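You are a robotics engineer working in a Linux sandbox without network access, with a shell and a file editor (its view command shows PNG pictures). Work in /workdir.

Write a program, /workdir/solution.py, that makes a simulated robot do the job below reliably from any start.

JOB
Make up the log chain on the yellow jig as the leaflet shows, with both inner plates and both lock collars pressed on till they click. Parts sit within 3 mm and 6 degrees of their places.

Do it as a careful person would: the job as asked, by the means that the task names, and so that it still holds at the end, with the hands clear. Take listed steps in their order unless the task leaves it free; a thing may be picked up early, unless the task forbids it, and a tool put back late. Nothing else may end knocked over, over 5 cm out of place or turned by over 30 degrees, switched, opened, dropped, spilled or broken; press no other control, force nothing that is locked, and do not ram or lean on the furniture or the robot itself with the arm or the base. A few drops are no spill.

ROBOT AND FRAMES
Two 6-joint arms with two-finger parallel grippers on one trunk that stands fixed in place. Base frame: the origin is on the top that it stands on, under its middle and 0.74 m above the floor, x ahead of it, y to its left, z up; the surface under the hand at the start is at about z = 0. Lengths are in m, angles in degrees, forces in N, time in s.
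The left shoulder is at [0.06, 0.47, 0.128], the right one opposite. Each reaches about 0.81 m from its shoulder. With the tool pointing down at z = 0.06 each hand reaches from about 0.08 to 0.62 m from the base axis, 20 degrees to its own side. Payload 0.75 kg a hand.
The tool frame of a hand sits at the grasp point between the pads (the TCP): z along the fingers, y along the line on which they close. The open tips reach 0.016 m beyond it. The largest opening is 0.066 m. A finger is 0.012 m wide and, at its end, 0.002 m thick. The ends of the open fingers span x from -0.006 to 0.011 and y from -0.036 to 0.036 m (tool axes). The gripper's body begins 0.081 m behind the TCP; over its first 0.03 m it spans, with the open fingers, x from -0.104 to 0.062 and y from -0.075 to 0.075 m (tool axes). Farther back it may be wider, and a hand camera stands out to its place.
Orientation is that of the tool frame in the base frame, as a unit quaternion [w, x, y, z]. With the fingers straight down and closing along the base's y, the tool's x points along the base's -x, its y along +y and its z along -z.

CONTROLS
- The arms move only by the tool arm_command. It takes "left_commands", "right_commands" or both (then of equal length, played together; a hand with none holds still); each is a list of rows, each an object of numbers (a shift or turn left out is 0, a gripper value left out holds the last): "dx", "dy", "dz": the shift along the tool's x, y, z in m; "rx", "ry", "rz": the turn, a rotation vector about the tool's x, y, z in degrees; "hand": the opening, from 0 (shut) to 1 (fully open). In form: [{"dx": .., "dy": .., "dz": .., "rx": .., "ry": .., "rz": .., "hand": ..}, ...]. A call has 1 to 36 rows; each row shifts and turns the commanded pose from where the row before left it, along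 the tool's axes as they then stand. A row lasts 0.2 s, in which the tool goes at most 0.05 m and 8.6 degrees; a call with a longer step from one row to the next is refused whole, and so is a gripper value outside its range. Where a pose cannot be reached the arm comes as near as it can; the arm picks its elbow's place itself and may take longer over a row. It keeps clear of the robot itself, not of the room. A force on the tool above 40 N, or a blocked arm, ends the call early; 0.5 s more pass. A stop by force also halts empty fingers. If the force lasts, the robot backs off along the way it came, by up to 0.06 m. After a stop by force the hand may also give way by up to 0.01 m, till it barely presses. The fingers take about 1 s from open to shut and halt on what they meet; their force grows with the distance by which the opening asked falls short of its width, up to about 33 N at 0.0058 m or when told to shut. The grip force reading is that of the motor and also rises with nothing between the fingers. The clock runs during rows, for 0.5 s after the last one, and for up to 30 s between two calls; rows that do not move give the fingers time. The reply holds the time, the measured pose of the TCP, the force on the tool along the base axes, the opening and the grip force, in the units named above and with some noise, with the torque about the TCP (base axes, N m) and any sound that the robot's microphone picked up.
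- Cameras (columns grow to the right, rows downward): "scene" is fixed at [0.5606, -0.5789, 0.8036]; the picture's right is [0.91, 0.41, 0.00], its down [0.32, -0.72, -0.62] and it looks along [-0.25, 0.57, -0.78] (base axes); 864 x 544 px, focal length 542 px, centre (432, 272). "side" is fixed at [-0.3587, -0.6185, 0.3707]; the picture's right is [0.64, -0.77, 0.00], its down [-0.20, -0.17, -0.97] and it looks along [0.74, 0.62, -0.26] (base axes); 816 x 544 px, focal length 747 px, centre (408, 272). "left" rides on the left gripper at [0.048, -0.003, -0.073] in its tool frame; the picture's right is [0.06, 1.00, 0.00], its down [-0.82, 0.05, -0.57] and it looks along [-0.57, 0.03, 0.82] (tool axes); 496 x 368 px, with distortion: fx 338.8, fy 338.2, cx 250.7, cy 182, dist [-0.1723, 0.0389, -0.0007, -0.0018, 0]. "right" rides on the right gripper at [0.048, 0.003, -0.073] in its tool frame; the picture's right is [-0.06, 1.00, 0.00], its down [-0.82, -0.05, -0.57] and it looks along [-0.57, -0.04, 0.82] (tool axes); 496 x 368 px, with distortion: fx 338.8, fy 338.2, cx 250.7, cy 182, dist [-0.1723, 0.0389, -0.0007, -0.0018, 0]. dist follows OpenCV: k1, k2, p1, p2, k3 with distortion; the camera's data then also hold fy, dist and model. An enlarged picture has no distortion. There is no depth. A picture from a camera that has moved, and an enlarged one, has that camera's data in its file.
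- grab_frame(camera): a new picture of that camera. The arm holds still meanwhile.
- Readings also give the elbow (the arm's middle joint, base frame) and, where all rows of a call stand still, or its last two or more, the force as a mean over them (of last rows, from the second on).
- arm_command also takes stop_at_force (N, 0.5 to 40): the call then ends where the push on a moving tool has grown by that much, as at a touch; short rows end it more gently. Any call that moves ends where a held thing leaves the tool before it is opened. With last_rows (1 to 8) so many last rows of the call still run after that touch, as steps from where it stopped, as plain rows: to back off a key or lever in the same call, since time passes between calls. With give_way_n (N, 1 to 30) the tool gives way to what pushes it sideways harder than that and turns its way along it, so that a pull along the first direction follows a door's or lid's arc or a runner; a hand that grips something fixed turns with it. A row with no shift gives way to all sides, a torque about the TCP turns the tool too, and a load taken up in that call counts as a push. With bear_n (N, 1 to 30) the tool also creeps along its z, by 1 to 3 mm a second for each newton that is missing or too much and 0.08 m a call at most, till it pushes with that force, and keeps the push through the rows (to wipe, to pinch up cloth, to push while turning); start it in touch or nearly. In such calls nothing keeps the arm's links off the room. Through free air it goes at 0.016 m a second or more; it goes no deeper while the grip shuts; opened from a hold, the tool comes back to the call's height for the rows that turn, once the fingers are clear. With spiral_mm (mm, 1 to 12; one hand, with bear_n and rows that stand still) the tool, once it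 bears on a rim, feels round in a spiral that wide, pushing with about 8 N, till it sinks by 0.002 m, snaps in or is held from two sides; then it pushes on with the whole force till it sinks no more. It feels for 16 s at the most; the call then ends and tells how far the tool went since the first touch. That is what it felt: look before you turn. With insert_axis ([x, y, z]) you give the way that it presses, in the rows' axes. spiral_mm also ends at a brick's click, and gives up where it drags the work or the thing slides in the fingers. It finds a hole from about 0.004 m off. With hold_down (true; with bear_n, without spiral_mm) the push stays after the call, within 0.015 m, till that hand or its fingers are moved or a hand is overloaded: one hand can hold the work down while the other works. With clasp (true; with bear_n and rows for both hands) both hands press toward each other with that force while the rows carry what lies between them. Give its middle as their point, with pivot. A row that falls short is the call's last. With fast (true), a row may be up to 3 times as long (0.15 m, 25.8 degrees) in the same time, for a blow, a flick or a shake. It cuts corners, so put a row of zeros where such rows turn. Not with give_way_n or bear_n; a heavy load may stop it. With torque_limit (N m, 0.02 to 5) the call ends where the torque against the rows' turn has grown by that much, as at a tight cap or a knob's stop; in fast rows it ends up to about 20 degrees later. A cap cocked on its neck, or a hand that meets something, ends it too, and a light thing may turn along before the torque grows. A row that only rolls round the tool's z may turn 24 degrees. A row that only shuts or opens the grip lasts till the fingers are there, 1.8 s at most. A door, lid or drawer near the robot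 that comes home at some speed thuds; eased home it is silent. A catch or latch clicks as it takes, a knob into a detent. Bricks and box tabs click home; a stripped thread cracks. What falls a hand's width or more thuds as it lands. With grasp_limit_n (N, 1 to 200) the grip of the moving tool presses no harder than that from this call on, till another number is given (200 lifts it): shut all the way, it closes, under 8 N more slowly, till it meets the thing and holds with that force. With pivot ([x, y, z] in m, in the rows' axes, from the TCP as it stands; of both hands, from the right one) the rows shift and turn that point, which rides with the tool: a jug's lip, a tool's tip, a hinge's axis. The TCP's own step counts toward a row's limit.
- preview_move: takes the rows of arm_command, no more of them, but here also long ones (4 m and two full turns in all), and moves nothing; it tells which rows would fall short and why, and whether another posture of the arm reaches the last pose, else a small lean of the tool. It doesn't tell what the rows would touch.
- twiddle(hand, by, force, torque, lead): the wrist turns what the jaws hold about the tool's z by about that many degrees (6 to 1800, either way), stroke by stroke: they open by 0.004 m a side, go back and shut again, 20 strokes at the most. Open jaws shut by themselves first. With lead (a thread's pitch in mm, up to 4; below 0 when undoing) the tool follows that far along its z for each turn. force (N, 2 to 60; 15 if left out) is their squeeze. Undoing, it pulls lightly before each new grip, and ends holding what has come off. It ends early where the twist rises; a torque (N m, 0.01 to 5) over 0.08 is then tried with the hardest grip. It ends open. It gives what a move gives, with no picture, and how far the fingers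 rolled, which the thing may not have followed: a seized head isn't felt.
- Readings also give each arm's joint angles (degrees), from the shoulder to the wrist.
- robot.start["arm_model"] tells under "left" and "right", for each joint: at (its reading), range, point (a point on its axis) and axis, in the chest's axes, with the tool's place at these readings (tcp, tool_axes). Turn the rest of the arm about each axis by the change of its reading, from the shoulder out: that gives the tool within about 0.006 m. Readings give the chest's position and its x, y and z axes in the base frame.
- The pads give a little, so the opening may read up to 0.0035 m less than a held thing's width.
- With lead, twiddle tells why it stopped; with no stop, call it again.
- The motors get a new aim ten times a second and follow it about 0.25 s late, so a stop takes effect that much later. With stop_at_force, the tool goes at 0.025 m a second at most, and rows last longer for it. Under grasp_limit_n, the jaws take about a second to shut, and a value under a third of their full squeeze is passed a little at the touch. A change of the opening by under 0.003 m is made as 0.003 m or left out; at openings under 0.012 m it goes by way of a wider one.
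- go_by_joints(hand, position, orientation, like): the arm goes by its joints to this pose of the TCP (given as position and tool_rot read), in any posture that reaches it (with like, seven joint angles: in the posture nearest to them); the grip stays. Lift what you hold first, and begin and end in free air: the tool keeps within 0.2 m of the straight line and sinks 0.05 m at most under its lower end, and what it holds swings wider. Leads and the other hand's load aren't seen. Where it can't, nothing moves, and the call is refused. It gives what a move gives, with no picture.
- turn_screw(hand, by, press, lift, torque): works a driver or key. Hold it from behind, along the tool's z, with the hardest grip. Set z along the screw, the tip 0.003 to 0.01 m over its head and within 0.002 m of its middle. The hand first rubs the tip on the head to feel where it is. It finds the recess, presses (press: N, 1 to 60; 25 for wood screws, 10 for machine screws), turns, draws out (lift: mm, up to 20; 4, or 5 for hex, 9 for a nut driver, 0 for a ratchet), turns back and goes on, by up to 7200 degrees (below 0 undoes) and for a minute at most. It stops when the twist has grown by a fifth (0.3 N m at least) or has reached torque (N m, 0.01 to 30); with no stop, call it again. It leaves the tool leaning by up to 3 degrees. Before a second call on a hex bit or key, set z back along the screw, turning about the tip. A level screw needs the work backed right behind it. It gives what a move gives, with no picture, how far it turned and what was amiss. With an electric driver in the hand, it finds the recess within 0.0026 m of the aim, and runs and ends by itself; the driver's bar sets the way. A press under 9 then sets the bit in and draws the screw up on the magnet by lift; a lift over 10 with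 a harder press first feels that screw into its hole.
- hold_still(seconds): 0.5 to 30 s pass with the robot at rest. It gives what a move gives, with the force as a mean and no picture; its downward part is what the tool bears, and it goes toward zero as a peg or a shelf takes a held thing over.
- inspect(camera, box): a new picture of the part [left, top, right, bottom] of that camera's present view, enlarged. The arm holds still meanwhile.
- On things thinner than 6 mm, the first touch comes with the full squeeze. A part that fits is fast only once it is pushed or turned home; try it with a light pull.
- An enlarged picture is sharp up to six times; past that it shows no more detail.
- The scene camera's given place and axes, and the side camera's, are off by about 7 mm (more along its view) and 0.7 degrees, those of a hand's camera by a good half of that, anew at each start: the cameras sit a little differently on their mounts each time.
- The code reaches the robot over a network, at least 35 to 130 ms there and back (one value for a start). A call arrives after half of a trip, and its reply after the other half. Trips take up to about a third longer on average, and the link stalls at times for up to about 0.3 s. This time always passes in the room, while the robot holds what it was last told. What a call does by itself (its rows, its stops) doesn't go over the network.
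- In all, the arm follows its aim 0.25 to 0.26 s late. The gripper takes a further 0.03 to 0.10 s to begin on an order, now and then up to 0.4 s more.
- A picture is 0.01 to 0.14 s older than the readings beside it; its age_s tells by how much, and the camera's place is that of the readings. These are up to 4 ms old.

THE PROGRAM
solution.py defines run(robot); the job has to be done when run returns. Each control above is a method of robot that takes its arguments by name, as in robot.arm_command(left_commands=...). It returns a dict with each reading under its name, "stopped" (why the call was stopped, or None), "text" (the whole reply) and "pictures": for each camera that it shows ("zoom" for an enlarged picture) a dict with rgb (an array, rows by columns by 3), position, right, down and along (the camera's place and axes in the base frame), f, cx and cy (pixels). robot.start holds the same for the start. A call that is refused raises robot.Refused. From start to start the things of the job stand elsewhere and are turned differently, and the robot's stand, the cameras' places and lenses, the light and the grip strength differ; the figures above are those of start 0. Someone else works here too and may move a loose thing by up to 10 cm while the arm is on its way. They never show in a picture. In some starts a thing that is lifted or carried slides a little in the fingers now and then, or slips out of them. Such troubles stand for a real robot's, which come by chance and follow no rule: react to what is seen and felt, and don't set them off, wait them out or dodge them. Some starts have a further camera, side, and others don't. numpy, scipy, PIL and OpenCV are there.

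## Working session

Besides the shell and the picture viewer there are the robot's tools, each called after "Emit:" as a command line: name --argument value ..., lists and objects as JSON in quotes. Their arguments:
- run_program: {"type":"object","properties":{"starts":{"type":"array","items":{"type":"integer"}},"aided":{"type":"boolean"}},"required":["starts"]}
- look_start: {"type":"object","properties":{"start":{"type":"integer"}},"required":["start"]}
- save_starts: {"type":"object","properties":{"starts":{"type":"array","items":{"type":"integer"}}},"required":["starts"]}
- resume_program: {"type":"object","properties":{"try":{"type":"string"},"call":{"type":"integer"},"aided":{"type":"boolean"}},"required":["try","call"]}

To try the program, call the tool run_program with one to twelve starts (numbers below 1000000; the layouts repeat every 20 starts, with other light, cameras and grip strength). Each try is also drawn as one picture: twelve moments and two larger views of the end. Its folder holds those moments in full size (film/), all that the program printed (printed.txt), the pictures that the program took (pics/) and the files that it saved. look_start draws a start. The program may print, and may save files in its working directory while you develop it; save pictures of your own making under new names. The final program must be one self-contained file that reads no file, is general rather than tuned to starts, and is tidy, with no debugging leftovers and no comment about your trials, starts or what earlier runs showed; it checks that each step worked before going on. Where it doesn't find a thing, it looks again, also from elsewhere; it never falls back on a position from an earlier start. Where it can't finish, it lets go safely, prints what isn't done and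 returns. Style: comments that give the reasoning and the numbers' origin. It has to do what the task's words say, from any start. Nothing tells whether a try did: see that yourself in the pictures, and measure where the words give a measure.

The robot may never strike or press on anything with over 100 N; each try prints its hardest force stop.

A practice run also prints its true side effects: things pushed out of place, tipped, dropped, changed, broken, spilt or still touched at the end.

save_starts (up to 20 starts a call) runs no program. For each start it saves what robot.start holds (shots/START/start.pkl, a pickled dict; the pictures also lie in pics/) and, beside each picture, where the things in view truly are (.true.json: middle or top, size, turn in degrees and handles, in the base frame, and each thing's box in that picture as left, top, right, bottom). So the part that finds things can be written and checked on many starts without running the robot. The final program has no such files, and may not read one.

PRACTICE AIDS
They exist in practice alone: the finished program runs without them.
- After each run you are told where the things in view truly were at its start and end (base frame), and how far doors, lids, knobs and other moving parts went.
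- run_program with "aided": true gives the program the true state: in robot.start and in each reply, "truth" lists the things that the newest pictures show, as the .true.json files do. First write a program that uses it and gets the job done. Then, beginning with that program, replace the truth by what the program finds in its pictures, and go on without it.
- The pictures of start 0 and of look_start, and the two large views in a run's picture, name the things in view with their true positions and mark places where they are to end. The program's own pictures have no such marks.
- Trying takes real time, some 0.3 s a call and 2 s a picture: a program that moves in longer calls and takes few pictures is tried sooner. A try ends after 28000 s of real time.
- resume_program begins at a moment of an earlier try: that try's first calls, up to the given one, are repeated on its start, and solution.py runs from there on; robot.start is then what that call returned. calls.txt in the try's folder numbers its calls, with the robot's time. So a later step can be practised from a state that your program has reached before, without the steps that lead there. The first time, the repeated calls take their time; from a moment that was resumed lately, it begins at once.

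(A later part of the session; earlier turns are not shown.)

```bash
cd /workdir; cat src/e_arm.py; cat dev/harness.py dev/exp7.py
```

```text
class Setback(Exception):
    """A step didn't go as it should; the caller looks again and retries."""


class Lost(Setback):
    """A part is nowhere to be seen."""


def camera_pose(picture):
    axes = np.column_stack([picture["right"], picture["down"], picture["along"]])
    return pose(np.array(picture["position"]) * 1000, nearest_rotation(axes))


def cautious(information, shift, degrees):
    """A fit's information, allowing for errors that the fit cannot know of."""
    return np.linalg.inv(4 * np.linalg.inv(information + sureness(100, 30)) + np.linalg.inv(sureness(shift, degrees)))


def eased(start, end, pace=6):
    """Values from start to end, a row each: at most `pace` apart, slowly at first and last."""
    if abs(end - start) < 0.1:
        return [end]
    speeds = np.r_[0.5, np.ones(int(abs(end - start) / pace) + 1), 0.5, 0.2]
    return start + (end - start) * np.cumsum(speeds) / speeds.sum()


RUN_UP = 24                              # mm above its goal from where an exact approach begins
LEANS = ((0, 0), (16, 0), (-16, 0), (0, 15), (0, -15), (32, 0), (-32, 0))


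class Arm:
    """One arm with its hand camera. Poses are true ones over the table; joint
    angles are those that the motors read."""

    # What the readings leave out: where the arm's foot stands, an offset in each
    # joint (the waist's is part of the foot's) and how the camera sits on the hand.
    DOUBT = np.r_[40, 40, 8, np.array([0.7, 0.7, 5, 0.01, 1.2, 1.2, 4, 3, 2]) * DEG, [4] * 3, [0.4 * DEG] * 3]
    # The controller keeps the waist from turning over 76.5 degrees towards the trunk.
    INWARD = 74 * DEG
    # How far friction lets each joint trail its aim.
    FRICTION = np.array([0.25, 0.65, 0.35, 0.12, 0.15, 0.35]) * DEG
    # N mm for each radian that a joint is kept off its aim, from the readings when pressing on the table.
    STIFFNESS = np.array([3, 4.2, 2.9, 1.2, 1.2, 0.5]) * 1000 / DEG

    def __init__(self, robot, side):
        self.robot, self.side = robot, side
        self.outward = 1 if side == "left" else -1
        self.linkage = Linkage(robot.start, side)
        self.take(robot.start)
        self.given_mount = inverse(self.linkage.tool(self.q)) @ camera_pose(robot.start["pictures"][side])
        self.sightings = []
        self.adopt(np.zeros(18))
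        self.aim = self.q.copy()
        # In fine moves the aim is off by the sag, by the friction on the way down and by what experience adds.
        self.drag, self.bias = np.zeros(6), np.zeros(6)
        self.held, self.hold, self.in_hand = None, None, None     # a part, by what, and its pose in the tool frame
        self.table, self.parked = None, False
        # Room for the lag before each joint's end. The shoulder leans back no farther
        # than over its own foot (a wall may be near), and the elbow is never straight.
        self.low, self.high = self.linkage.low + 4 * DEG, self.linkage.high - 3 * DEG
        self.low[1:5] = np.array([-14, 30, -75, 25]) * DEG
        self.high[3] = 75 * DEG
        self.low[0], self.high[0] = sorted((-self.outward * self.INWARD, self.outward * 45 * DEG))

    # ---- readings and calibration

    def take(self, reply):
        """Joint angles from all readings: the tool's place is finer than the angles' 0.1 degrees."""
        def reading(name):
            return np.array(reply[f"{self.side}_{name}"])

        q = self.linkage.angles(reading("joint angles"))
        tool = self.linkage.tool(q)
        misses = np.r_[reading("position") * 1000 - tool[:3, 3],
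                       turn_of(quaternion_matrix(reading("tool_rot")) @ tool[:3, :3].T), np.zeros(6)]
        noise = np.r_[[0.1] * 3, [0.08 * DEG] * 3, [0.05 * DEG] * 6]
        slopes = np.vstack([self.linkage.jacobian(q), np.eye(6)])
        self.q = q + np.linalg.lstsq(slopes / noise[:, None], misses / noise, rcond=None)[0]
        self.gap, self.squeeze = reading("gripper_width") * 1000, reading("grasp_force")
        self.force = reading("force")
        self.reply = reply

    def adopt(self, errors):
        self.errors = errors
        shoulder = pose(self.linkage.shoulder)
        self.foot = shoulder @ pose(errors[:3], errors[3:6]) @ inverse(shoulder)
        self.offsets = errors[6:12]
        self.mount = self.given_mount @ pose(errors[12:15], errors[15:])

    def tool(self, q=None):
        return self.foot @ self.linkage.tool((self.q if q is None else q) + self.offsets)

    def joints(self, tool):
        """The joint angles for a pose of the tool, or None if it can't be had."""
        q = self.linkage.solve(inverse(self.foot) @ tool)
        if q is None:
            return None
        q = q - self.offsets
        return q if np.all(q > self.low) and np.all(q < self.high) else None

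    def misses(self, errors):
        """How far from their known poses the things were seen, in standard deviations."""
        self.adopt(errors)
        return np.array([root @ six((inverse(jig.pose) @ self.tool(q) if jig else np.eye(4)) @ self.mount @ seen)
                         for q, jig, seen, root in self.sightings])

    def learn(self, view, seen_at, information, jig=None):
        """Refit the errors with one more sighting: of the jig or, without one, of
        the fingers, whose frame is the tool's."""
        trust = cautious(information, 0.5, 0.12) if jig else cautious(information, 0.1, 0.3)
        self.sightings.append((self.q, jig, inverse(view.pose) @ seen_at, np.linalg.cholesky(trust).T))
        self.calibrate()

    def calibrate(self):
        errors = self.errors
        for _ in range(4):
            now = self.misses(errors)
            slopes = np.stack([self.misses(errors + step) - now
                               for step in np.diag(self.DOUBT) * 1e-3], axis=-1) * 1e3
            weight = 1 / np.sqrt(1 + np.sum(now ** 2, axis=1) / 30)
            slopes = np.vstack([(slopes * weight[:, None, None]).reshape(-1, 18), np.eye(18)])
            misses = np.r_[(now * weight[:, None]).ravel(), errors / self.DOUBT]
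            errors = errors - np.linalg.lstsq(slopes, misses, rcond=None)[0] * self.DOUBT
        self.adopt(errors)

    # ---- pictures

    def look(self, points=None):
        """A picture, enlarged to take in the given points."""
        box = np.array([[0, 0], [496, 368]])
        if points is not None:
            local = carry(inverse(self.tool() @ self.mount), points)
            flat = local[:, :2] / np.maximum(local[:, 2:], 1)
            # The lens draws a point at radius r in by about 1 / (1 + 0.17 r^2).
            pixels = flat / (1 + 0.17 * np.minimum(np.sum(flat ** 2, axis=1, keepdims=True), 1.5)) * 338 + (250, 183)
            box = np.array([np.clip(pixels.min(axis=0) - 10, 0, box[1] - 90), np.clip(pixels.max(axis=0) + 10, 90, box[1])])
        picture = self.robot.inspect(camera=self.side, box=box.astype(int).ravel().tolist())["pictures"]["zoom"]
        view = View(picture, self.tool() @ self.mount, self.table)
        view.blinds = hand_at(self.tool(), self.gap)[:1]
        return view

    # ---- motion

    def sag(self, q):
        """The aim that makes up for the arm's weight: about 1.25 degrees in the
        shoulder at half a metre's reach, and 0.6 in the elbow under a level forearm."""
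        fore = math.sin(q[1] + q[2])
        return np.array([0, -0.75 * (math.sin(q[1]) + fore), -0.6 * fore, 0, 0, 0]) * DEG

    def command(self, rows):
        self.take(self.robot.arm_command(**{self.side + "_commands": rows}))
        self.parked = False
        trouble = self.reply["stopped"] or ("a pose was out of reach" if "out of reach" in self.reply["text"] else None)
        if trouble:
            self.regain_aim()
            raise Setback(trouble)

    def send(self, aims, gap=None):
        """One row for each aim, or more where a row would be too long."""
        rows, last = [], self.aim
        for aim in aims:
            step = six(inverse(self.linkage.tool(last)) @ self.linkage.tool(aim))
            count = 1 + int(max(np.linalg.norm(step[:3]) / 46, np.linalg.norm(step[3:]) / (8.2 * DEG)))
            tools = [self.linkage.tool(q) for q in np.linspace(last, aim, count + 1)]
            for before, after in zip(tools, tools[1:]):
                step = six(inverse(before) @ after) / np.repeat((1000, DEG), 3)
                rows.append(dict(zip(("dx", "dy", "dz", "rx", "ry", "rz"), step.tolist())))
            last = aim
        if gap is not None:
            rows[0]["hand"] = min(gap / OPENING, 1)
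        for i in range(0, len(rows), 36):
            self.command(rows[i:i + 36])
        self.aim = last

    def set_gap(self, gap):
        """Open or shut the fingers. The second row covers the gripper's late start."""
        self.command([{"hand": min(gap / OPENING, 1)}, {}])

    def regain_aim(self):
        """Rows are steps from the commanded pose, which is unknown at first and
        after a stop; a move by joints to where the tool is sets it anew."""
        self.aim = self.q + self.sag(self.q)
        tool = self.linkage.tool(self.aim)
        vector = turn_of(tool)
        angle = np.linalg.norm(vector)
        try:
            self.take(self.robot.go_by_joints(
                hand=self.side, position=(tool[:3, 3] / 1000).tolist(), like=list(self.reply[self.side + "_joint angles"]),
                orientation=[math.cos(angle / 2), *(unit(vector) * math.sin(angle / 2)).tolist()]))
        except self.robot.Refused:
            self.aim = self.q.copy()

    def reachable(self, tool):
        """Like joints(), without the margins kept in planning."""
        q = self.linkage.solve(inverse(self.foot) @ tool)
        if q is None or q[2] - self.offsets[2] < 24 * DEG:           # the controller stops the elbow at 19
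            raise Setback("a pose was out of reach")
        return q - self.offsets

    def aims(self, tools, rising=False):
        """The aims that lead the tool through these poses. On the way up the
        pitching joints trail on their other side, and the rest stand still."""
        drag = self.drag * (0, -1, -1, 0, -1, 0) if rising else self.drag
        return [q + self.sag(q) + drag + self.bias for q in map(self.reachable, tools)]

    def bodies(self, q=None, gap=None):
        """The hand and what it holds."""
        tool = self.tool(q)
        held = [Body(self.held.shape, tool @ self.in_hand)] if self.held else []
        return hand_at(tool, self.gap if gap is None else gap) + held

    def has_dropped(self):
        """The pads give by up to 3.5 mm; if the fingers have shut farther, they have lost their hold."""
        return self.held is not None and self.gap < self.hold.width - 5

    def above(self, q, height):
        """Joint angles that put the lowest point of hand and load so high, as
        nearly straight above where q has them as the arm can."""
        tool = self.tool(q)
        rise = height - lowest(self.bodies(q))
        outward = unit((tool[:3, 3] - self.linkage.shoulder) * (1, 1, 0))
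        for shift in sorted(range(-120, 130, 6), key=abs) if rise > 1 else ():
            higher = self.joints(pose(Z * rise + outward * shift) @ tool)
            if higher is not None:
                return higher
        return q

    def travel(self, goal, room, gap=None, floor=20):
        """Go to these joint angles by the lowest arch that clears everything, if
        need be drawing the hand in or swinging it away from the trunk on the way."""
        least = min(lowest(self.bodies(q)) for q in (self.q, goal))
        widest = max(self.gap, gap or 0)
        detours = [np.array([swing * self.outward, -tuck, 1.2 * tuck, 0, -0.2 * tuck, 0]) * DEG
                   for tuck, swing in ((0, 0), (15, 0), (0, 15), (30, 0), (15, 30))]
        for detour, height in itertools.product(detours, np.arange(max(least, floor), 300, 12)):
            ends = [self.above(q, height) for q in (self.q, goal)]
            # The wrist does its rolling in the middle, where there is the most room.
            middle = [np.r_[(np.mean(ends, axis=0) + detour)[:5], end[5]] for end in ends] if detour.any() else []
            if self.is_free([ends[0], *middle, ends[1]], room, widest):
                return self.glide([self.q, ends[0], *middle, ends[1], goal], gap)
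        raise Setback("there is no free way")

    def is_free(self, corners, room, gap):
        """Under way the tool may be 14 mm off its path; near the path's ends, where it is slow, less."""
        path = np.vstack([np.linspace(start, end, 2 + int(np.abs(end - start).max() / (2 * DEG)))
                          for start, end in zip(corners, corners[1:])])
        places = np.array([self.tool(q)[:3, 3] for q in path])
        needed = np.minimum(*[room.clearance(self.bodies(path[i], gap)) - 2 + 0.5 * np.linalg.norm(places - places[i], axis=1)
                              for i in (0, -1)])
        return all(room.clearance(self.bodies(q, gap), 14) >= min(need, 14) and np.all(q > self.low - 3 * DEG)
                   for q, need in zip(path[1:], needed[1:]))

    def glide(self, corners, gap=None):
        """Run along a polyline of joint angles, easing in and out and slowing at its corners."""
        aims = []
        for start, end in zip(corners, corners[1:]):
            step = six(inverse(self.linkage.tool(start)) @ self.linkage.tool(end))
            rows = max(np.linalg.norm(step[:3]) / 42, np.linalg.norm(step[3:]) / (7.6 * DEG), abs(end[5] - start[5]) / (9 * DEG))
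            if rows > 0.05:
                speeds = np.r_[0.4, np.ones(math.ceil(rows - 0.5)), 0.4]
                aims += [q + self.sag(q) for q in start + np.outer(np.cumsum(speeds) / speeds.sum(), end - start)]
        self.send(aims + [corners[-1] + self.sag(corners[-1])], gap)
        self.bias = np.zeros(6)

    def miss(self, goal, points):
        """How far sideways these points of the tool frame are from where the goal would put them."""
        return np.linalg.norm((carry(self.tool(), points) - carry(goal, points))[:, :2], axis=1).max()

    def settle(self, goal, points, tolerance, tries=5, shaft=0):
        """Bring the tool nearer to a pose than friction lets it stop by itself. Coming
        always from above and from the same side, each joint lags by the same amount,
        which the next try makes up for. The last `shaft` mm are straight down."""
        outward = (goal[:3, 3] - self.linkage.shoulder) * (1, 1, 0)
        # The waist sticks within 0.3 degrees and the shoulder within up to 1 (9 mm), either way.
        away = Z * RUN_UP + np.cross(Z, outward) * 1.1 * DEG
        up = [pose(Z * shaft + away * share) @ goal for share in (0, 0.5, 1)[0 if shaft else 1:]]
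        down = [pose(Z * shaft + away * share) @ goal for share in (0.75, 0.45, 0.22, 0.08, 0)]
        down += [lifted(goal, height) for height in eased(shaft, 0)]
        q = self.reachable(goal)
        self.drag = self.FRICTION * np.tanh((q - self.reachable(up[-1])) / (0.3 * DEG))
        for attempt in range(tries):
            self.send(self.aims(up, rising=True) + self.aims(down))
            miss, high = self.miss(goal, points), self.tool()[2, 3] - goal[2, 3]
            good = miss < tolerance + 0.1 * attempt and abs(high) < 2
            if not good or tries == 1:
                # A small miss is partly chance. No joint needs over 2 degrees unless something is in the way.
                self.bias = np.clip(self.bias + (q - self.q) * (1 if miss > 1.5 else 0.7), -2 * DEG, 2 * DEG)
            if good:
                break
        return miss

    def lower(self, start, goal):
        """Go straight down from start to goal. Where it stops short it aims up to 3 mm
        deeper, till the push stands out from the friction. Returns how short it has stayed."""
        self.send(self.aims(lifted(goal, height) for height in eased(start[2, 3] - goal[2, 3], 0)))
        for deeper in (1, 2, 3):
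            if self.short_of(goal) < 0.5 or self.force[2] > 8:
                break
            self.send(self.aims([lifted(goal, -deeper)]))
        return self.short_of(goal)

    def short_of(self, goal):
        return self.tool()[2, 3] - goal[2, 3]

    def pushing(self, point, force):
        """What to add to an aim for a straight downward push at a point of the tool frame.
        Just aiming lower would also bend the wrist and push sideways."""
        tool, points, axes = self.linkage.chain(self.q + self.offsets)
        return -np.cross(axes, carry(tool, point) - points)[:, 2] * force / self.STIFFNESS

    def wiggle(self, goal, radius, push=0):
        """Circle round a pose and come back to it, so that a bevel finds its hole.
        Friction swallows about 1.5 mm of the radius."""
        shares = np.r_[0.5, np.ones(10), 0.6, 0.3, 0]
        ring = (pose(turn(Z * 40 * DEG * i) @ X * radius * share) @ goal for i, share in enumerate(shares))
        self.send([aim - self.drag * (1, 0, 0, 1, 1, 1) + push for aim in self.aims(ring)])

    def rise(self, height):
        """Go straight up from where the tool is."""
        start = self.tool()
        self.send(self.aims((lifted(start, height - rest) for rest in eased(height, 0, 12)), rising=True))

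    def stations(self, point, distance, sight):
        """Joint angles from which the camera sees a point so far away, `sight`
        degrees from the tool's axis (the fingertips are at 26), and the tool's lean."""
        ray = turn(-Y * sight * DEG) @ Z
        for (pitch, roll), yaw in itertools.product(LEANS, range(0, 360, 20)):
            rotation = turn(Z * yaw * DEG) @ DOWN @ turn(np.array([roll, pitch, 0]) * DEG)
            q = self.joints(pose(point - rotation @ (self.mount[:3, 3] + ray * distance), rotation))
            if q is not None:
                yield q, (pitch, roll)


import pickle,time,traceback
np.set_printoptions(precision=2,suppress=True,linewidth=200)
class Log:
    def __init__(s,robot):
        s.f=open('trace.txt','w'); s.r=robot; s.log=[]; s.start=robot.start; s.last=robot.start; s.add('start',{},robot.start); s.Refused=robot.Refused; s.notes=[]; s.truth=robot.start.get('truth')
    def add(s,name,k,r):
        q=dict(r); q['pictures']={c:dict(p,rgb=cv2.imencode('.png',p['rgb'])[1]) for c,p in r.get('pictures',{}).items() if name in('start','inspect','grab_frame')}
        s.log.append((name,k,q))
        if r.get('truth'): s.truth=r['truth']
    def note(s,*a): s.notes.append((len(s.log)-1,)+a)
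    def say(s,*a): print(len(s.log)-1,'%.0fs'%s.last['clock'],*['%.2f'%x if isinstance(x,float) else x for x in a],file=s.f,flush=True)
    def __getattr__(s,name):
        def f(**k):
            r=getattr(s.r,name)(**k)
            s.add(name,k,r)
            if 'left_position' in r: s.last=r
            return r
        return f
    def save(s): pickle.dump(s.log,open('log.pkl','wb'));pickle.dump(s.notes,open('notes.pkl','wb'))
def after(cls,name,hook):
    f=getattr(cls,name)
    def g(*a,**k):
        r=f(*a,**k);hook(r,*a,**k);return r
    setattr(cls,name,g)
after(Arm,'look',lambda v,a,*_:L.note('look',a.side,v.pose,a.tool(),a.gap))
after(Bench,'scene_view',lambda v,*_:v and L.note('scene',v.pose))
after(Bench,'calibrate',lambda r,b,a:(L.note('errors',a.side,a.errors,b.jig.pose,a.table,b.scene.table),L.say('calibrated',a.side,len(a.sightings),np.linalg.norm(a.misses(a.errors),axis=1).max())))
def before(cls,name,hook):
    f=getattr(cls,name)
    def g(*a,**k): hook(*a,**k);return f(*a,**k)
    setattr(cls,name,g)
def traced(name,hook):
    f=globals()[name]
    def g(*a,**k):
        t=time.process_time();r=f(*a,**k);hook(r,time.process_time()-t,*a,**k);return r
    globals()[name]=g
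import inspect as _i,os,sys
def caller(): return _i.stack(0)[3].function
SHARED={id(o):n for n,o in enumerate([JIG,*PARTS,*FIXTURES,*[k.shape for k in PARTS+FIXTURES],*[h for k in PARTS for h in k.holds]])}
SHAREDL=[JIG,*PARTS,*FIXTURES,*[k.shape for k in PARTS+FIXTURES],*[h for k in PARTS for h in k.holds]]
class Pk(pickle.Pickler):
    def persistent_id(s,o):
        if isinstance(o,Log): return 'L'
        if id(o) in SHARED: return SHARED[id(o)]
        if isinstance(o,type) and o.__name__ in globals() and globals()[o.__name__] is o: return 'c'+o.__name__
class Up(pickle.Unpickler):
    def persistent_load(s,i): return L if i=='L' else globals()[i[1:]] if isinstance(i,str) else SHAREDL[i]
def snapshot(bench):
    for a in bench.arms: a.reply={k:v for k,v in a.reply.items() if k!='pictures'}
    bench.scene.gx=bench.scene.gy=None;bench.scene.rgb=None;bench.scene.claimed=None
    Pk(open('state_%d.pkl'%(len(L.log)-1),'wb')).dump(bench)
before(Job,'advance',lambda j,s:(snapshot(j.bench),L.say('=== advance',s[0].kind.name,len(s))))
traced('best_grip',lambda r,t,b,arms,parts,*a,**k:caller()=='best_spot' or L.say('grip',*((r.cost,r.arm.side,r.part.middle.round(),'lean',round(lean_of(r.tool)/DEG),'partlean',round(lean_of(r.part.pose)/DEG),'gap',r.gap,'tips',fingertip_height(r.tool,r.hold.width),'q',(r.arm.joints(r.tool)/DEG).round()) if r else (None,)),'cpu',t))
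traced('best_placing',lambda r,t,*a,**k:caller()=='best_grip' or L.say('placing',r and (round(r.cost,2),r.slot.seat()[:3,3].round())))
traced('best_spot',lambda r,t,*a,**k:L.say('spot',r[:3,3].round(),round(lean_of(r)/DEG),'cpu',t))
after(Arm,'settle',lambda r,a,*x,**k:L.say(' settle',r))
after(Arm,'lower',lambda r,a,s,g,*x,**k:L.say(' lower short',r,'miss',a.miss(g,[PINCH]),'F',a.force))
after(Arm,'wiggle',lambda r,a,g,*x,**k:L.say(' wiggle',x[0],'at',a.tool()[:3,3]-g[:3,3],'F',a.force))
after(Arm,'set_gap',lambda r,a,g:L.say(' gap',g,'->',a.gap,a.squeeze))
after(Job,'check_hand',lambda r,j,a,v,**k:(L.say(' in hand',r,a.in_hand[:3,3],a.in_hand[:3,2]/DEG,'gap',a.gap),L.note('held',a.held.kind.name,a.in_hand)))
after(Job,'check_chain',lambda r,j,v:(L.say(' chain',v.support(j.bench.jig,j.bench.chain)[0],np.array([v.support(p,j.bench.chain)[0] for p in j.bench.chain[-3:]]),'drift',carry(r,j.bench.jig.pose[:3,3]+Z*50)-j.bench.jig.pose[:3,3]-Z*50,turn_of(r)/DEG),L.note('chain',v.pose,[(p.kind.name,p.pose) for p in j.bench.chain])))
def _sight(r,j,a,slot,spin):
    P=carry(a.in_hand,[(x,0,0) for x in (ENDS if slot.kind.period else (0,))]);L.say(' sight off',(carry(a.tool(),P)-carry(r,P)).ravel())
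after(Job,'sight',_sight)
Job.verdict=property(None,lambda j,v:L.say(' verify',v[0],v[1][:3],v[1][3:]/DEG))
after(Bench,'search',lambda r,b,k,n:L.say('found',[(p.middle.round(),round(lean_of(p.pose)/DEG),round(p.score,2)) for p in b.parts(k)]))
def print(*a,**k):
    import builtins
    builtins.print(*a,**k)
    if 'file' not in k and 'L' in globals(): L.say('!!!',*a)
after(Bench,'examine',lambda r,b,v,area,close=False,**k:(L.note('loose',[(p.kind.name,p.pose,p.score,p.evidence) for p in b.loose]),close and L.say(' close',[(p.kind.name[:6],round(p.score-1,2),*p.middle.round(1).tolist(),round(lean_of(p.pose)/DEG)) for p in b.loose if np.all((p.middle[:2]>area[0])&(p.middle[:2]<area[1]))])))
def _add(r,s,name,k,rep):
    t=rep.get('text','')
    if any(w in t for w in('click','thud','crack','sound','hear')) or rep.get('stopped'): s.say('  ##',rep.get('stopped'),[l for l in t.split('\n') if any(w in l for w in('click','thud','crack','sound','hear'))])
after(Log,'add',_add)
def run(robot):
    global L
    L=Log(robot);t=time.time();c=time.process_time()
    try: main(L)
    finally: L.save();print('real %.0f cpu %.0f'%(time.time()-t,time.process_time()-c))
RESUME=None
def main(L):
    if RESUME:
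        B=Up(open(RESUME,'rb')).load()
        for a in B.arms:
            a.__dict__.setdefault('drag',np.zeros(6));a.__dict__.setdefault('bias',np.zeros(6));a.low[2]=30*DEG
    else: B=Bench(L);B.survey()
    J=Job(B)
    for slots in leaflet_steps(B): J.fill([s for s in slots if not any(p.kind is s.kind and apart(p.pose[:3,3],s.seat()[:3,3])<10 for p in B.chain)])
def press(self,arm,slot,start,goal):
    arm.lower(start,goal);snapshot(self.bench);L.say('PRESS',arm.short_of(goal))
    point=arm.in_hand[:3,3]
    if arm.short_of(goal)>2.5: arm.wiggle(goal,2.5)
    for F in range(4,37,4):
        if 'click' in arm.reply['text']: break
        arm.send([arm.aims([goal])[0]+arm.pushing(point,F)]);L.say('   push',F,'at',arm.tool()[:3,3]-goal[:3,3],turn_of(arm.tool()@inverse(goal))/DEG,'F',arm.force,'lag',(arm.aim-arm.q)/DEG)
    L.say([l for l in arm.reply['text'].split('\n') if not l.startswith(('left','right','chest'))])
    arm.send([arm.aims([goal])[0]+arm.pushing(point,f) for f in (F/2,0)])
Job.press=press
PATIENCE=5
```

```bash
cd /workdir; for s in 0 2 6; do echo "=== $s"; grep -n -E "PRESS|push|##|!!!|advance|\['" runs/017_start$s/trace.txt | cut -c1-190 | head -70; done
```

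```text
=== 0
3:80 102s === advance pin link 1
24:103 192s === advance bush link 2
45:128 232s !!! bush link: it stops 16 mm short
46:129 234s === advance bush link 2
62:149 260s === advance bush link 1
76:171 297s === advance bush link 1
99:203 345s === advance roller 4
121:226 383s === advance roller 3
143:251 424s === advance roller 2
165:273 455s === advance roller 1
187:295 488s === advance inner plate 2
205:316 521s PRESS 1.23
206:317 522s    push 4 at [0.38 0.22 1.1 ] [ 0.16 -0.23 -0.03] F [ 1.3  1.9 10.6] lag [-0.14  0.07  0.15  0.1   0.31  0.41]
207:318 523s    push 8 at [0.27 0.23 1.01] [ 0.21 -0.14 -0.  ] F [-0.5  0.7 13.3] lag [-0.11  0.52  0.53 -0.01  0.31  0.5 ]
208:319 524s    push 12 at [0.31 0.27 0.9 ] [ 0.25 -0.17  0.  ] F [ 1.6  2.9 18.9] lag [-0.11  0.98  0.88 -0.02  0.39  0.5 ]
209:320 524s    push 16 at [0.22 0.17 0.11] [ 0.17 -0.11 -0.  ] F [-0.6  0.2 20.1] lag [-0.11  1.34  1.26 -0.03  0.38  0.5 ]
210:321 524s   ## None ['heard: snap']
211:321 525s    push 20 at [-0.07  0.05 -2.59] [ 0.2  -0.14  0.13] F [ 2.8  5.  23.6] lag [-0.13  1.7   1.27 -0.03  0.9   0.61]
212:322 526s    push 24 at [-0.17  0.04 -3.47] [ 0.15 -0.06  0.12] F [ 1.3  2.3 24.1] lag [-0.13  2.04  1.65 -0.07  0.9   0.62]
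213:323 527s    push 28 at [-0.07 -0.26 -4.46] [ 0.03 -0.01  0.11] F [ 3.5  4.5 27.6] lag [-0.11  2.39  2.03 -0.04  0.89  0.62]
214:324 527s    push 32 at [ 0.02 -0.27 -5.79] [ 0.08 -0.05  0.11] F [ 4.2  5.  30.4] lag [-0.11  2.78  2.24 -0.04  1.16  0.62]
215:325 528s    push 36 at [ -0.3   -1.19 -10.01] [-0.34  0.28  0.15] F [ 4.7  8.5 29.5] lag [-0.07  2.76  2.56 -0.06  1.16  0.71]
216:325 528s ['clock: 528.1']
220:330 534s === advance inner plate 1
246:360 592s PRESS 1.48
247:361 593s    push 4 at [-0.01  1.41  1.16] [0.54 0.09 0.1 ] F [-1.1  0.2  7.9] lag [-0.11 -0.07  0.16 -0.55  0.58  1.07]
248:362 594s    push 8 at [-0.15  1.2   0.27] [0.46 0.03 0.05] F [ 0.3  0.7 12.3] lag [-0.15  0.5   0.45 -0.52  0.83  0.98]
249:363 595s    push 12 at [-0.24  1.2   0.17] [ 0.53 -0.02  0.05] F [-0.9  0.  15.6] lag [-0.16  1.15  0.71 -0.59  1.15  0.98]
250:364 596s    push 16 at [-0.34  1.21  0.07] [0.56 0.04 0.1 ] F [-1.8 -0.6 19.2] lag [-0.14  1.71  1.16 -0.74  1.27  1.07]
251:365 596s   ## None ['heard: snap']
252:365 596s    push 20 at [-0.45  1.48 -1.2 ] [0.59 0.03 0.14] F [ 2.8  6.8 24.8] lag [-0.17  2.19  1.5  -0.84  1.6   1.11]
253:366 597s    push 24 at [-0.44  1.51 -1.24] [0.58 0.03 0.14] F [ 1.8  5.5 27.3] lag [-0.16  2.74  1.99 -0.92  1.71  1.11]
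254:367 598s    push 28 at [-0.43  1.33 -1.55] [0.58 0.03 0.13] F [ 4.7 10.4 29. ] lag [-0.16  3.32  2.34 -0.99  1.91  1.11]
255:368 598s    push 32 at [-0.71 -0.17 -6.68] [-0.09  0.25  0.14] F [ 1.7  4.1 30.6] lag [-0.16  3.43  2.72 -0.88  1.87  1.08]
256:369 599s    push 36 at [-1.09 -0.77 -8.16] [-0.33  0.36  0.25] F [-0.6  1.7 32.3] lag [-0.17  3.86  3.12 -0.93  1.79  1.18]
257:369 599s ['clock: 599.4']
261:374 606s === advance shim 2
283:397 640s === advance shim 1
305:421 676s === advance spur plate 1
327:446 720s === advance lock collar 2
346:466 751s PRESS 0.18
347:467 751s    push 4 at [0.4  0.12 0.15] [0.29 0.13 0.05] F [ 1.9  4.1 12.1] lag [ 0.15 -0.46  0.65 -0.33  0.43  1.09]
348:468 752s    push 8 at [0.4  0.1  0.11] [ 0.41 -0.02  0.07] F [ 0.   0.4 11.3] lag [ 0.13  0.17  0.79 -0.29  0.72  1.08]
349:469 753s    push 12 at [ 0.34  0.12 -0.06] [0.29 0.06 0.16] F [ 1.5  3.6 18.6] lag [ 0.12  0.53  1.35 -0.28  0.5   1.15]
350:470 754s    push 16 at [ 0.32  0.09 -0.26] [0.39 0.01 0.15] F [-0.6  0.8 20.3] lag [ 0.13  1.09  1.56 -0.31  0.69  1.15]
351:471 754s    push 20 at [ 0.08 -0.08 -2.54] [0.21 0.13 0.16] F [ 2.5  4.4 22.2] lag [ 0.11  1.35  1.89 -0.3   0.74  1.15]
352:472 755s    push 24 at [ 0.07 -0.01 -2.73] [0.15 0.05 0.25] F [ 1.8  4.  28.2] lag [ 0.07  1.8   2.28 -0.21  0.72  1.17]
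353:473 756s    push 28 at [-0.05 -0.04 -2.74] [0.15 0.05 0.25] F [-0.2  0.6 29.6] lag [ 0.06  2.31  2.63 -0.21  0.72  1.17]
354:474 757s    push 32 at [-0.05 -0.04 -2.83] [0.14 0.05 0.19] F [ 3.6  5.7 40.1] lag [ 0.05  2.78  3.02 -0.2   0.7   1.1 ]
355:475 757s   ## stopped in row 1 (right hand): the force on the tool passed its limit at 40 N (the readings are from after the stop); the commanded pose is now the measured one []
356:476 758s !!! lock collar: stopped in row 1 (right hand): the force on the tool passed its limit at 40 N (the readings are from after the stop); the commanded pose is now the measured one
357:477 760s === advance lock collar 2
369:485 770s PRESS 0.42
370:486 771s    push 4 at [1.   0.2  0.29] [0.18 0.22 0.19] F [-1.4  0.7  6.8] lag [-0.16 -0.12  0.42 -0.19 -0.33  0.1 ]
371:487 772s    push 8 at [0.99 0.28 0.09] [0.22 0.1  0.27] F [ 1.8  3.2 13.1] lag [-0.2   0.41  0.69 -0.12 -0.18  0.13]
372:488 772s    push 12 at [ 0.86  0.14 -0.  ] [0.28 0.08 0.26] F [ 0.7  1.7 16.3] lag [-0.19  0.97  0.92 -0.14 -0.05  0.13]
373:489 773s    push 16 at [ 0.87  0.06 -0.13] [ 0.39 -0.01  0.27] F [ 2.9  4.7 21.9] lag [-0.19  1.57  1.09 -0.13  0.19  0.13]
374:490 774s    push 20 at [ 0.66  0.12 -0.3 ] [0.35 0.02 0.28] F [-0.1  2.  24.2] lag [-0.21  2.01  1.52 -0.14  0.14  0.12]
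375:491 774s    push 24 at [ 0.57  0.21 -0.3 ] [0.36 0.03 0.29] F [ 0.2  0.8 28.9] lag [-0.23  2.49  1.91 -0.15  0.12  0.12]
376:492 775s    push 28 at [ 0.57  0.21 -0.39] [0.35 0.03 0.29] F [ 1.2  4.3 34.2] lag [-0.23  2.96  2.31 -0.15  0.11  0.12]
377:493 775s   ## stopped in row 1 (right hand): the force on the tool passed its limit at 42 N (the readings are from after the stop); the commanded pose is now the measured one []
378:494 777s !!! lock collar: stopped in row 1 (right hand): the force on the tool passed its limit at 42 N (the readings are from after the stop); the commanded pose is now the measured one
379:495 779s === advance lock collar 2
391:503 791s PRESS -0.02
392:504 792s    push 4 at [ 0.54  0.31 -0.12] [ 0.13 -0.02 -0.  ] F [0.8 2.6 9.6] lag [-0.27 -0.21  0.54 -0.07 -0.33 -0.11]
393:505 793s    push 8 at [ 0.55  0.31 -0.34] [ 0.25 -0.12  0.  ] F [ 0.4  2.  13.4] lag [-0.27  0.37  0.72 -0.06 -0.08 -0.12]
394:506 794s    push 12 at [ 0.44  0.3  -0.35] [ 0.23 -0.1   0.04] F [ 1.9  3.  17.7] lag [-0.28  0.85  1.11 -0.06 -0.11 -0.09]
395:507 794s    push 16 at [ 0.44  0.3  -0.45] [ 0.23 -0.09  0.1 ] F [ 2.7  3.8 22.3] lag [-0.28  1.32  1.51 -0.08 -0.12 -0.02]
396:508 795s    push 20 at [ 0.35  0.19 -0.56] [ 0.31 -0.16  0.11] F [ 1.1  4.4 25.1] lag [-0.28  1.9   1.7  -0.07  0.06 -0.02]
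397:509 796s    push 24 at [ 0.24  0.27 -0.54] [ 0.37 -0.21  0.14] F [ 0.2  3.  28.5] lag [-0.3   2.44  2.   -0.06  0.17 -0.01]
=== 2
3:82 108s === advance pin link 1
25:109 215s === advance bush link 2
48:134 255s === advance bush link 1
61:152 286s === advance bush link 1
84:179 331s === advance roller 4
106:201 367s === advance roller 3
128:225 408s === advance roller 2
150:249 449s === advance roller 1
172:273 498s === advance inner plate 2
190:294 534s PRESS 1.19
191:295 535s    push 4 at [0.29 0.06 0.93] [-0.01  0.01 -0.04] F [ 0.6  0.6 10.8] lag [ 0.02 -0.1   0.21 -0.28 -0.1   0.38]
192:296 536s    push 8 at [0.28 0.09 0.85] [ 0.08 -0.07 -0.04] F [ 0.9  0.9 16.1] lag [ 0.02  0.43  0.46 -0.28  0.07  0.39]
193:297 536s    push 12 at [0.27 0.08 0.74] [ 0.1  -0.12 -0.03] F [-2.2 -0.9 16.3] lag [ 0.01  0.91  0.78 -0.26  0.16  0.38]
194:298 537s    push 16 at [ 0.23 -0.05  0.45] [ 0.09 -0.12 -0.  ] F [ 3.2  2.8 22.6] lag [ 0.01  1.36  1.11 -0.25  0.2   0.41]
195:299 537s   ## None ['heard: snap']
196:299 538s    push 20 at [-0.12 -0.09 -0.44] [ 0.1  -0.12 -0.01] F [ 0.5  1.9 24.5] lag [-0.02  1.81  1.33 -0.27  0.37  0.38]
197:300 539s    push 24 at [-0.12 -0.11 -0.91] [ 0.08 -0.18  0.03] F [ 1.4  3.  26.1] lag [-0.04  2.25  1.64 -0.22  0.48  0.37]
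198:301 540s    push 28 at [-0.05 -0.52 -2.79] [-0.11 -0.06  0.05] F [ 4.2  4.6 28.2] lag [-0.02  2.48  2.02 -0.17  0.48  0.4 ]
199:302 540s    push 32 at [-0.75 -1.4  -6.74] [-0.41  0.32  0.14] F [ 4.1  4.9 34.7] lag [ 0.02  2.55  2.24 -0.26  0.5   0.57]
200:303 541s    push 36 at [-0.78 -1.4  -6.87] [-0.36  0.31  0.13] F [ 4.8  6.5 38.7] lag [ 0.03  3.03  2.52 -0.3   0.54  0.58]
201:303 541s ['clock: 541.2']
205:308 547s === advance inner plate 1
231:338 614s PRESS 0.54
232:339 615s    push 4 at [-0.32  1.43  0.43] [ 0.31 -0.28  0.03] F [-0.1  2.1  9.5] lag [-0.01 -0.08  0.48 -0.63  0.13  0.24]
233:340 616s    push 8 at [-0.42  1.31  0.35] [ 0.27 -0.25  0.03] F [-0.4 -1.2 11.7] lag [-0.01  0.46  0.96 -0.69  0.19  0.24]
234:341 616s    push 12 at [-0.4   1.26  0.14] [ 0.27 -0.25  0.03] F [ 2.1  5.2 17.8] lag [-0.01  1.03  1.37 -0.76  0.35  0.24]
235:342 617s    push 16 at [-0.43  1.23  0.23] [ 0.28 -0.26  0.02] F [ 3.9  7.4 20.7] lag [-0.01  1.62  1.78 -0.83  0.5   0.24]
236:343 618s    push 20 at [-0.47  0.67 -2.73] [ 0.12 -0.18 -0.01] F [ 0.6  1.9 20.3] lag [ 0.01  2.03  1.96 -0.87  0.87  0.24]
237:344 619s    push 24 at [-0.55  0.43 -3.57] [ 0.08 -0.13  0.04] F [ 4.6  9.4 25.8] lag [ 0.03  2.57  2.3  -0.97  1.04  0.32]
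238:345 619s   ## None ['heard: snap']
239:345 620s    push 28 at [-0.5  -0.31 -6.87] [-0.05 -0.04 -0.07] F [ 6.6 10.9 26.9] lag [ 0.06  3.01  2.33 -1.03  1.52  0.29]
240:346 621s    push 32 at [ -0.87  -1.72 -11.73] [-0.62  0.14  0.1 ] F [ 5.2  9.7 30.4] lag [ 0.06  3.21  2.58 -0.92  1.61  0.43]
241:347 622s    push 36 at [ -1.56  -7.49 -27.06] [-2.24  1.17 -0.13] F [ 3.9  7.8 24.5] lag [ 0.28  2.67  2.21 -0.85  1.6   0.41]
242:347 622s ['clock: 621.6']
246:352 628s === advance shim 2
269:378 668s === advance shim 1
277:388 684s !!! shim: the fingers closed to 0 mm
278:389 687s === advance shim 1
286:399 710s !!! shim: the fingers closed to 0 mm
287:400 712s === advance shim 1
309:427 760s === advance spur plate 1
312:429 764s !!! spur plate: it isn't where it was
313:429 764s === advance spur plate 1
335:451 802s === advance lock collar 2
354:470 830s PRESS 0.49
355:471 831s    push 4 at [ 0.33 -0.06  0.41] [0.48 0.01 0.16] F [ 4.1  4.7 11.8] lag [-0.02  0.09 -0.13 -0.73  0.24  0.21]
356:472 831s    push 8 at [ 0.21 -0.08  0.4 ] [0.48 0.01 0.16] F [-0.5  0.8 12.3] lag [-0.03  0.59  0.22 -0.75  0.26  0.21]
357:473 832s    push 12 at [ 0.24 -0.12  0.22] [ 0.48 -0.03  0.2 ] F [-0.2  1.1 17. ] lag [-0.03  1.08  0.56 -0.74  0.31  0.24]
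358:474 833s    push 16 at [ 0.23 -0.15 -1.07] [0.41 0.06 0.16] F [ 1.7  3.4 19.2] lag [-0.02  1.42  0.96 -0.78  0.32  0.21]
359:475 834s    push 20 at [-0.13 -0.21 -2.09] [0.36 0.12 0.18] F [ 3.   4.  25.1] lag [-0.05  1.84  1.24 -0.8   0.39  0.21]
360:476 835s    push 24 at [-0.13 -0.22 -2.18] [0.33 0.11 0.19] F [ 1.6  5.1 30.9] lag [-0.06  2.31  1.63 -0.8   0.36  0.21]
361:477 836s    push 28 at [-0.13 -0.22 -2.19] [0.33 0.02 0.25] F [ 1.4  3.4 33.2] lag [-0.08  2.83  1.96 -0.74  0.43  0.22]
362:478 836s    push 32 at [-0.13 -0.22 -2.28] [0.32 0.02 0.25] F [ 2.4  5.3 38.9] lag [-0.08  3.3   2.35 -0.74  0.43  0.22]
363:479 836s   ## stopped in row 1 (right hand): the force on the tool passed its limit at 40 N (the readings are from after the stop); the commanded pose is now the measured one []
364:480 838s !!! lock collar: stopped in row 1 (right hand): the force on the tool passed its limit at 40 N (the readings are from after the stop); the commanded pose is now the measured one
365:481 839s === advance lock collar 2
382:494 861s PRESS 0.14
383:495 862s    push 4 at [ 0.13 -0.17  0.04] [0.02 0.22 0.1 ] F [-1.4 -0.5  7.8] lag [-0.3  -0.17  0.37 -0.05 -0.37 -0.03]
384:496 862s    push 8 at [ 0.13 -0.08 -0.05] [0.03 0.22 0.11] F [ 1.1  2.9 14.8] lag [-0.3   0.3   0.78 -0.06 -0.38 -0.03]
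385:497 863s    push 12 at [ 0.11 -0.05 -0.23] [0.21 0.06 0.13] F [ 1.9  3.9 18. ] lag [-0.31  0.94  0.85 -0.06  0.   -0.01]
386:498 864s    push 16 at [ 0.1  -0.06 -0.25] [0.25 0.02 0.13] F [-1.8  0.1 18.3] lag [-0.31  1.46  1.17 -0.07  0.08 -0.01]
387:499 865s    push 20 at [ 0.11 -0.07 -0.35] [0.25 0.04 0.2 ] F [ 1.1  2.2 26.4] lag [-0.3   1.93  1.56 -0.09  0.07  0.06]
388:500 866s    push 24 at [ 0.12 -0.08 -0.42] [ 0.19 -0.03  0.15] F [ 3.3  5.1 31. ] lag [-0.34  2.4   1.96 -0.01  0.06 -0.04]
389:501 866s    push 28 at [ 0.12 -0.08 -0.52] [ 0.18 -0.02  0.15] F [ 2.5  4.9 34.9] lag [-0.34  2.87  2.36 -0.01  0.04 -0.04]
390:502 866s   ## stopped in row 1 (right hand): the force on the tool passed its limit at 41 N (the readings are from after the stop); the commanded pose is now the measured one []
391:503 868s !!! lock collar: stopped in row 1 (right hand): the force on the tool passed its limit at 41 N (the readings are from after the stop); the commanded pose is now the measured one
392:504 870s === advance lock collar 2
404:514 882s PRESS 0.38
405:515 883s    push 4 at [-0.01  0.05  0.19] [ 0.47 -0.22  0.24] F [-0.3  0.8  7.3] lag [-0.22  0.14 -0.06 -0.09  0.32  0.1 ]
406:516 884s    push 8 at [-0.1  -0.01  0.12] [ 0.4  -0.17  0.21] F [-1.3 -1.  11.2] lag [-0.23  0.58  0.39 -0.09  0.22  0.07]
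=== 6
3:80 102s === advance pin link 1
27:106 214s !!! pin link: it stops 3 mm short
28:107 216s === advance pin link 1
46:125 244s === advance bush link 2
67:148 281s !!! bush link: it stops 15 mm short
68:149 283s === advance bush link 2
88:173 320s === advance bush link 1
111:200 365s === advance roller 4
116:206 377s !!! roller: it isn't between the fingers
117:207 379s === advance roller 4
140:232 420s === advance roller 3
162:255 457s === advance roller 2
184:282 501s === advance roller 1
197:299 527s === advance roller 1
219:322 571s === advance inner plate 2
241:344 604s PRESS 0.53
242:345 604s    push 4 at [0.41 0.23 0.42] [ 0.39 -0.04  0.2 ] F [-0.8  2.1 10. ] lag [-0.18  0.23  0.1  -0.19  0.1  -0.04]
243:346 605s    push 8 at [0.37 0.25 0.42] [ 0.38 -0.06  0.25] F [-0.6  1.2 12.5] lag [-0.19  0.7   0.49 -0.16  0.09 -0.02]
244:347 606s    push 12 at [0.39 0.15 0.32] [ 0.32 -0.13  0.28] F [ 0.5  1.4 16.7] lag [-0.22  1.16  0.87 -0.06  0.08 -0.04]
245:348 607s    push 16 at [ 0.23 -0.23  0.23] [ 0.34 -0.09  0.26] F [ 1.1  4.4 21.1] lag [-0.2   1.71  1.11 -0.09  0.14 -0.02]
246:349 607s   ## None ['heard: snap']
247:349 608s    push 20 at [ 0.09 -0.13 -0.71] [ 0.37 -0.13  0.28] F [-0.8  0.7 23.3] lag [-0.22  2.15  1.37 -0.07  0.35 -0.03]
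248:350 608s    push 24 at [ 0.08 -0.21 -0.81] [ 0.38 -0.07  0.25] F [ 0.   1.1 27.4] lag [-0.19  2.61  1.75 -0.12  0.34 -0.02]
249:351 609s    push 28 at [ 0.08 -0.22 -0.9 ] [ 0.38 -0.06  0.25] F [ 1.1  5.  31.3] lag [-0.19  3.07  2.14 -0.11  0.34 -0.02]
250:352 610s    push 32 at [ 0.1  -0.24 -1.18] [ 0.37 -0.04  0.23] F [ 1.2  4.  33.1] lag [-0.18  3.51  2.52 -0.13  0.34 -0.01]
251:353 611s    push 36 at [-0.02 -1.08 -5.48] [0.16 0.05 0.22] F [ 3.1  6.  31.7] lag [-0.16  3.7   2.53 -0.09  0.76 -0.01]
252:353 611s ['clock: 610.6']
256:358 616s === advance inner plate 1
261:363 623s !!! inner plate: it isn't between the fingers
262:364 625s === advance inner plate 1
277:389 673s === advance inner plate 1
303:422 750s PRESS 0.41
304:423 750s    push 4 at [ 0.25 -0.06  0.31] [-0.05 -0.09 -0.1 ] F [0.9 0.6 6.3] lag [-0.26  1.05 -1.08 -0.71  0.87  0.28]
305:424 751s    push 8 at [0.15 0.02 0.2 ] [ 0.02 -0.06 -0.13] F [ 0.7 -0.5 12.4] lag [-0.25  1.44 -0.66 -0.73  0.78  0.26]
306:425 752s    push 12 at [-0.04  0.13  0.18] [ 0.07 -0.04 -0.15] F [ 0.3 -0.3 16.4] lag [-0.23  1.88 -0.3  -0.75  0.73  0.27]
307:426 753s    push 16 at [-0.13  0.21  0.08] [ 0.09 -0.03 -0.15] F [ 0.2  0.  20.3] lag [-0.22  2.3   0.06 -0.76  0.71  0.27]
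308:427 753s   ## None ['heard: snap']
309:427 754s    push 20 at [ 0.14  0.04 -1.39] [ 0.07 -0.05 -0.14] F [ 3.2 -3.1 21.8] lag [-0.24  2.58  0.37 -0.78  0.93  0.27]
310:428 754s    push 24 at [ 0.14  0.05 -2.39] [ 0.09 -0.03 -0.14] F [ 3.  -4.4 24.5] lag [-0.24  2.93  0.68 -0.79  1.04  0.27]
311:429 755s    push 28 at [-0.02  0.37 -4.13] [ 0.08 -0.04 -0.14] F [ 4.6 -5.6 27.9] lag [-0.25  3.3   0.79 -0.8   1.36  0.27]
312:430 756s    push 32 at [-0.03  0.47 -4.59] [ 0.12 -0.02 -0.13] F [ 3.9 -3.9 28.6] lag [-0.25  3.67  1.14 -0.81  1.36  0.27]
313:431 757s    push 36 at [ 0.07  0.63 -5.6 ] [ 0.12 -0.   -0.11] F [ 5.6 -5.  31.9] lag [-0.28  4.03  1.41 -0.8   1.5   0.26]
314:431 757s ['clock: 756.6']
318:436 762s === advance shim 2
340:459 804s === advance shim 1
362:481 839s === advance spur plate 1
388:506 881s === advance lock collar 2
407:523 909s PRESS 0.09
408:524 910s    push 4 at [ 0.27  0.25 -0.01] [0.09 0.05 0.26] F [-0.2  2.7  7.3] lag [-0.36 -0.04  0.53 -0.23 -0.24  0.21]
409:525 911s    push 8 at [ 0.36  0.24 -0.11] [0.09 0.05 0.25] F [ 2.   3.4 11.9] lag [-0.35  0.44  0.93 -0.22 -0.24  0.21]
410:526 912s    push 12 at [ 0.34  0.12 -0.21] [ 0.35 -0.09  0.25] F [ 2.3  4.  18.8] lag [-0.34  1.2   0.84 -0.21  0.26  0.21]
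411:527 912s    push 16 at [ 0.27  0.07 -0.31] [ 0.27 -0.05  0.25] F [-1.3 -0.4 18.7] lag [-0.35  1.64  1.33 -0.21  0.15  0.21]
412:528 912s   ## None ['heard: snap']
413:528 913s    push 20 at [ 0.15  0.27 -1.73] [0.29 0.03 0.24] F [ 2.5  5.2 23. ] lag [-0.34  2.04  1.64 -0.29  0.32  0.22]
414:529 914s    push 24 at [ 0.13  0.25 -2.82] [0.32 0.02 0.24] F [ 0.3  2.5 26.7] lag [-0.34  2.52  1.86 -0.29  0.53  0.22]
415:530 915s    push 28 at [ 0.14  0.13 -2.91] [ 0.29 -0.05  0.26] F [ 2.2  8.  33.5] lag [-0.36  3.04  2.2  -0.21  0.56  0.21]
416:531 915s   ## stopped in row 1 (right hand): the force on the tool passed its limit at 40 N (the readings are from after the stop); the commanded pose is now the measured one []
417:532 917s !!! lock collar: stopped in row 1 (right hand): the force on the tool passed its limit at 40 N (the readings are from after the stop); the commanded pose is now the measured one
418:533 918s === advance lock collar 2
420:534 918s   ## None ['heard: pop']
432:541 932s PRESS 2.05
433:542 932s    push 4 at [-0.29 -0.06  1.85] [0.16 0.24 0.13] F [-0.6 -1.2  9.1] lag [-0.26  0.    0.35 -0.16 -0.4  -0.15]
434:543 933s    push 8 at [-0.11 -0.1   1.65] [0.27 0.17 0.19] F [-1.   1.  13.4] lag [-0.25  0.58  0.58 -0.16 -0.15 -0.07]
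435:544 934s    push 12 at [ 0.03 -0.17  1.6 ] [0.52 0.17 0.26] F [-1.5  1.1 17.1] lag [-0.18  1.24  0.69 -0.3   0.24  0.1 ]
436:545 935s    push 16 at [ 0.14 -0.14  1.54] [0.56 0.13 0.26] F [ 0.7  3.1 22.8] lag [-0.18  1.77  1.05 -0.29  0.37  0.1 ]
437:546 936s    push 20 at [ 0.12 -0.27  1.43] [0.56 0.13 0.26] F [-0.9 -2.  23.2] lag [-0.17  2.28  1.41 -0.3   0.43  0.1 ]
438:547 936s    push 24 at [ 0.14 -0.23  1.3 ] [0.52 0.16 0.26] F [ 0.6  2.1 29.3] lag [-0.17  2.73  1.9  -0.32  0.4   0.11]
439:548 937s    push 28 at [ 0.22 -0.23  1.3 ] [0.52 0.15 0.28] F [ 1.4  3.8 34.1] lag [-0.16  3.22  2.32 -0.31  0.42  0.13]
440:549 938s    push 32 at [ 0.21 -0.29  1.19] [0.59 0.26 0.2 ] F [ 2.8  5.7 38.4] lag [-0.11  3.73  2.69 -0.45  0.48  0.13]
441:550 938s   ## stopped in row 1 (right hand): the force on the tool passed its limit at 44 N (the readings are from after the stop); the commanded pose is now the measured one []
```

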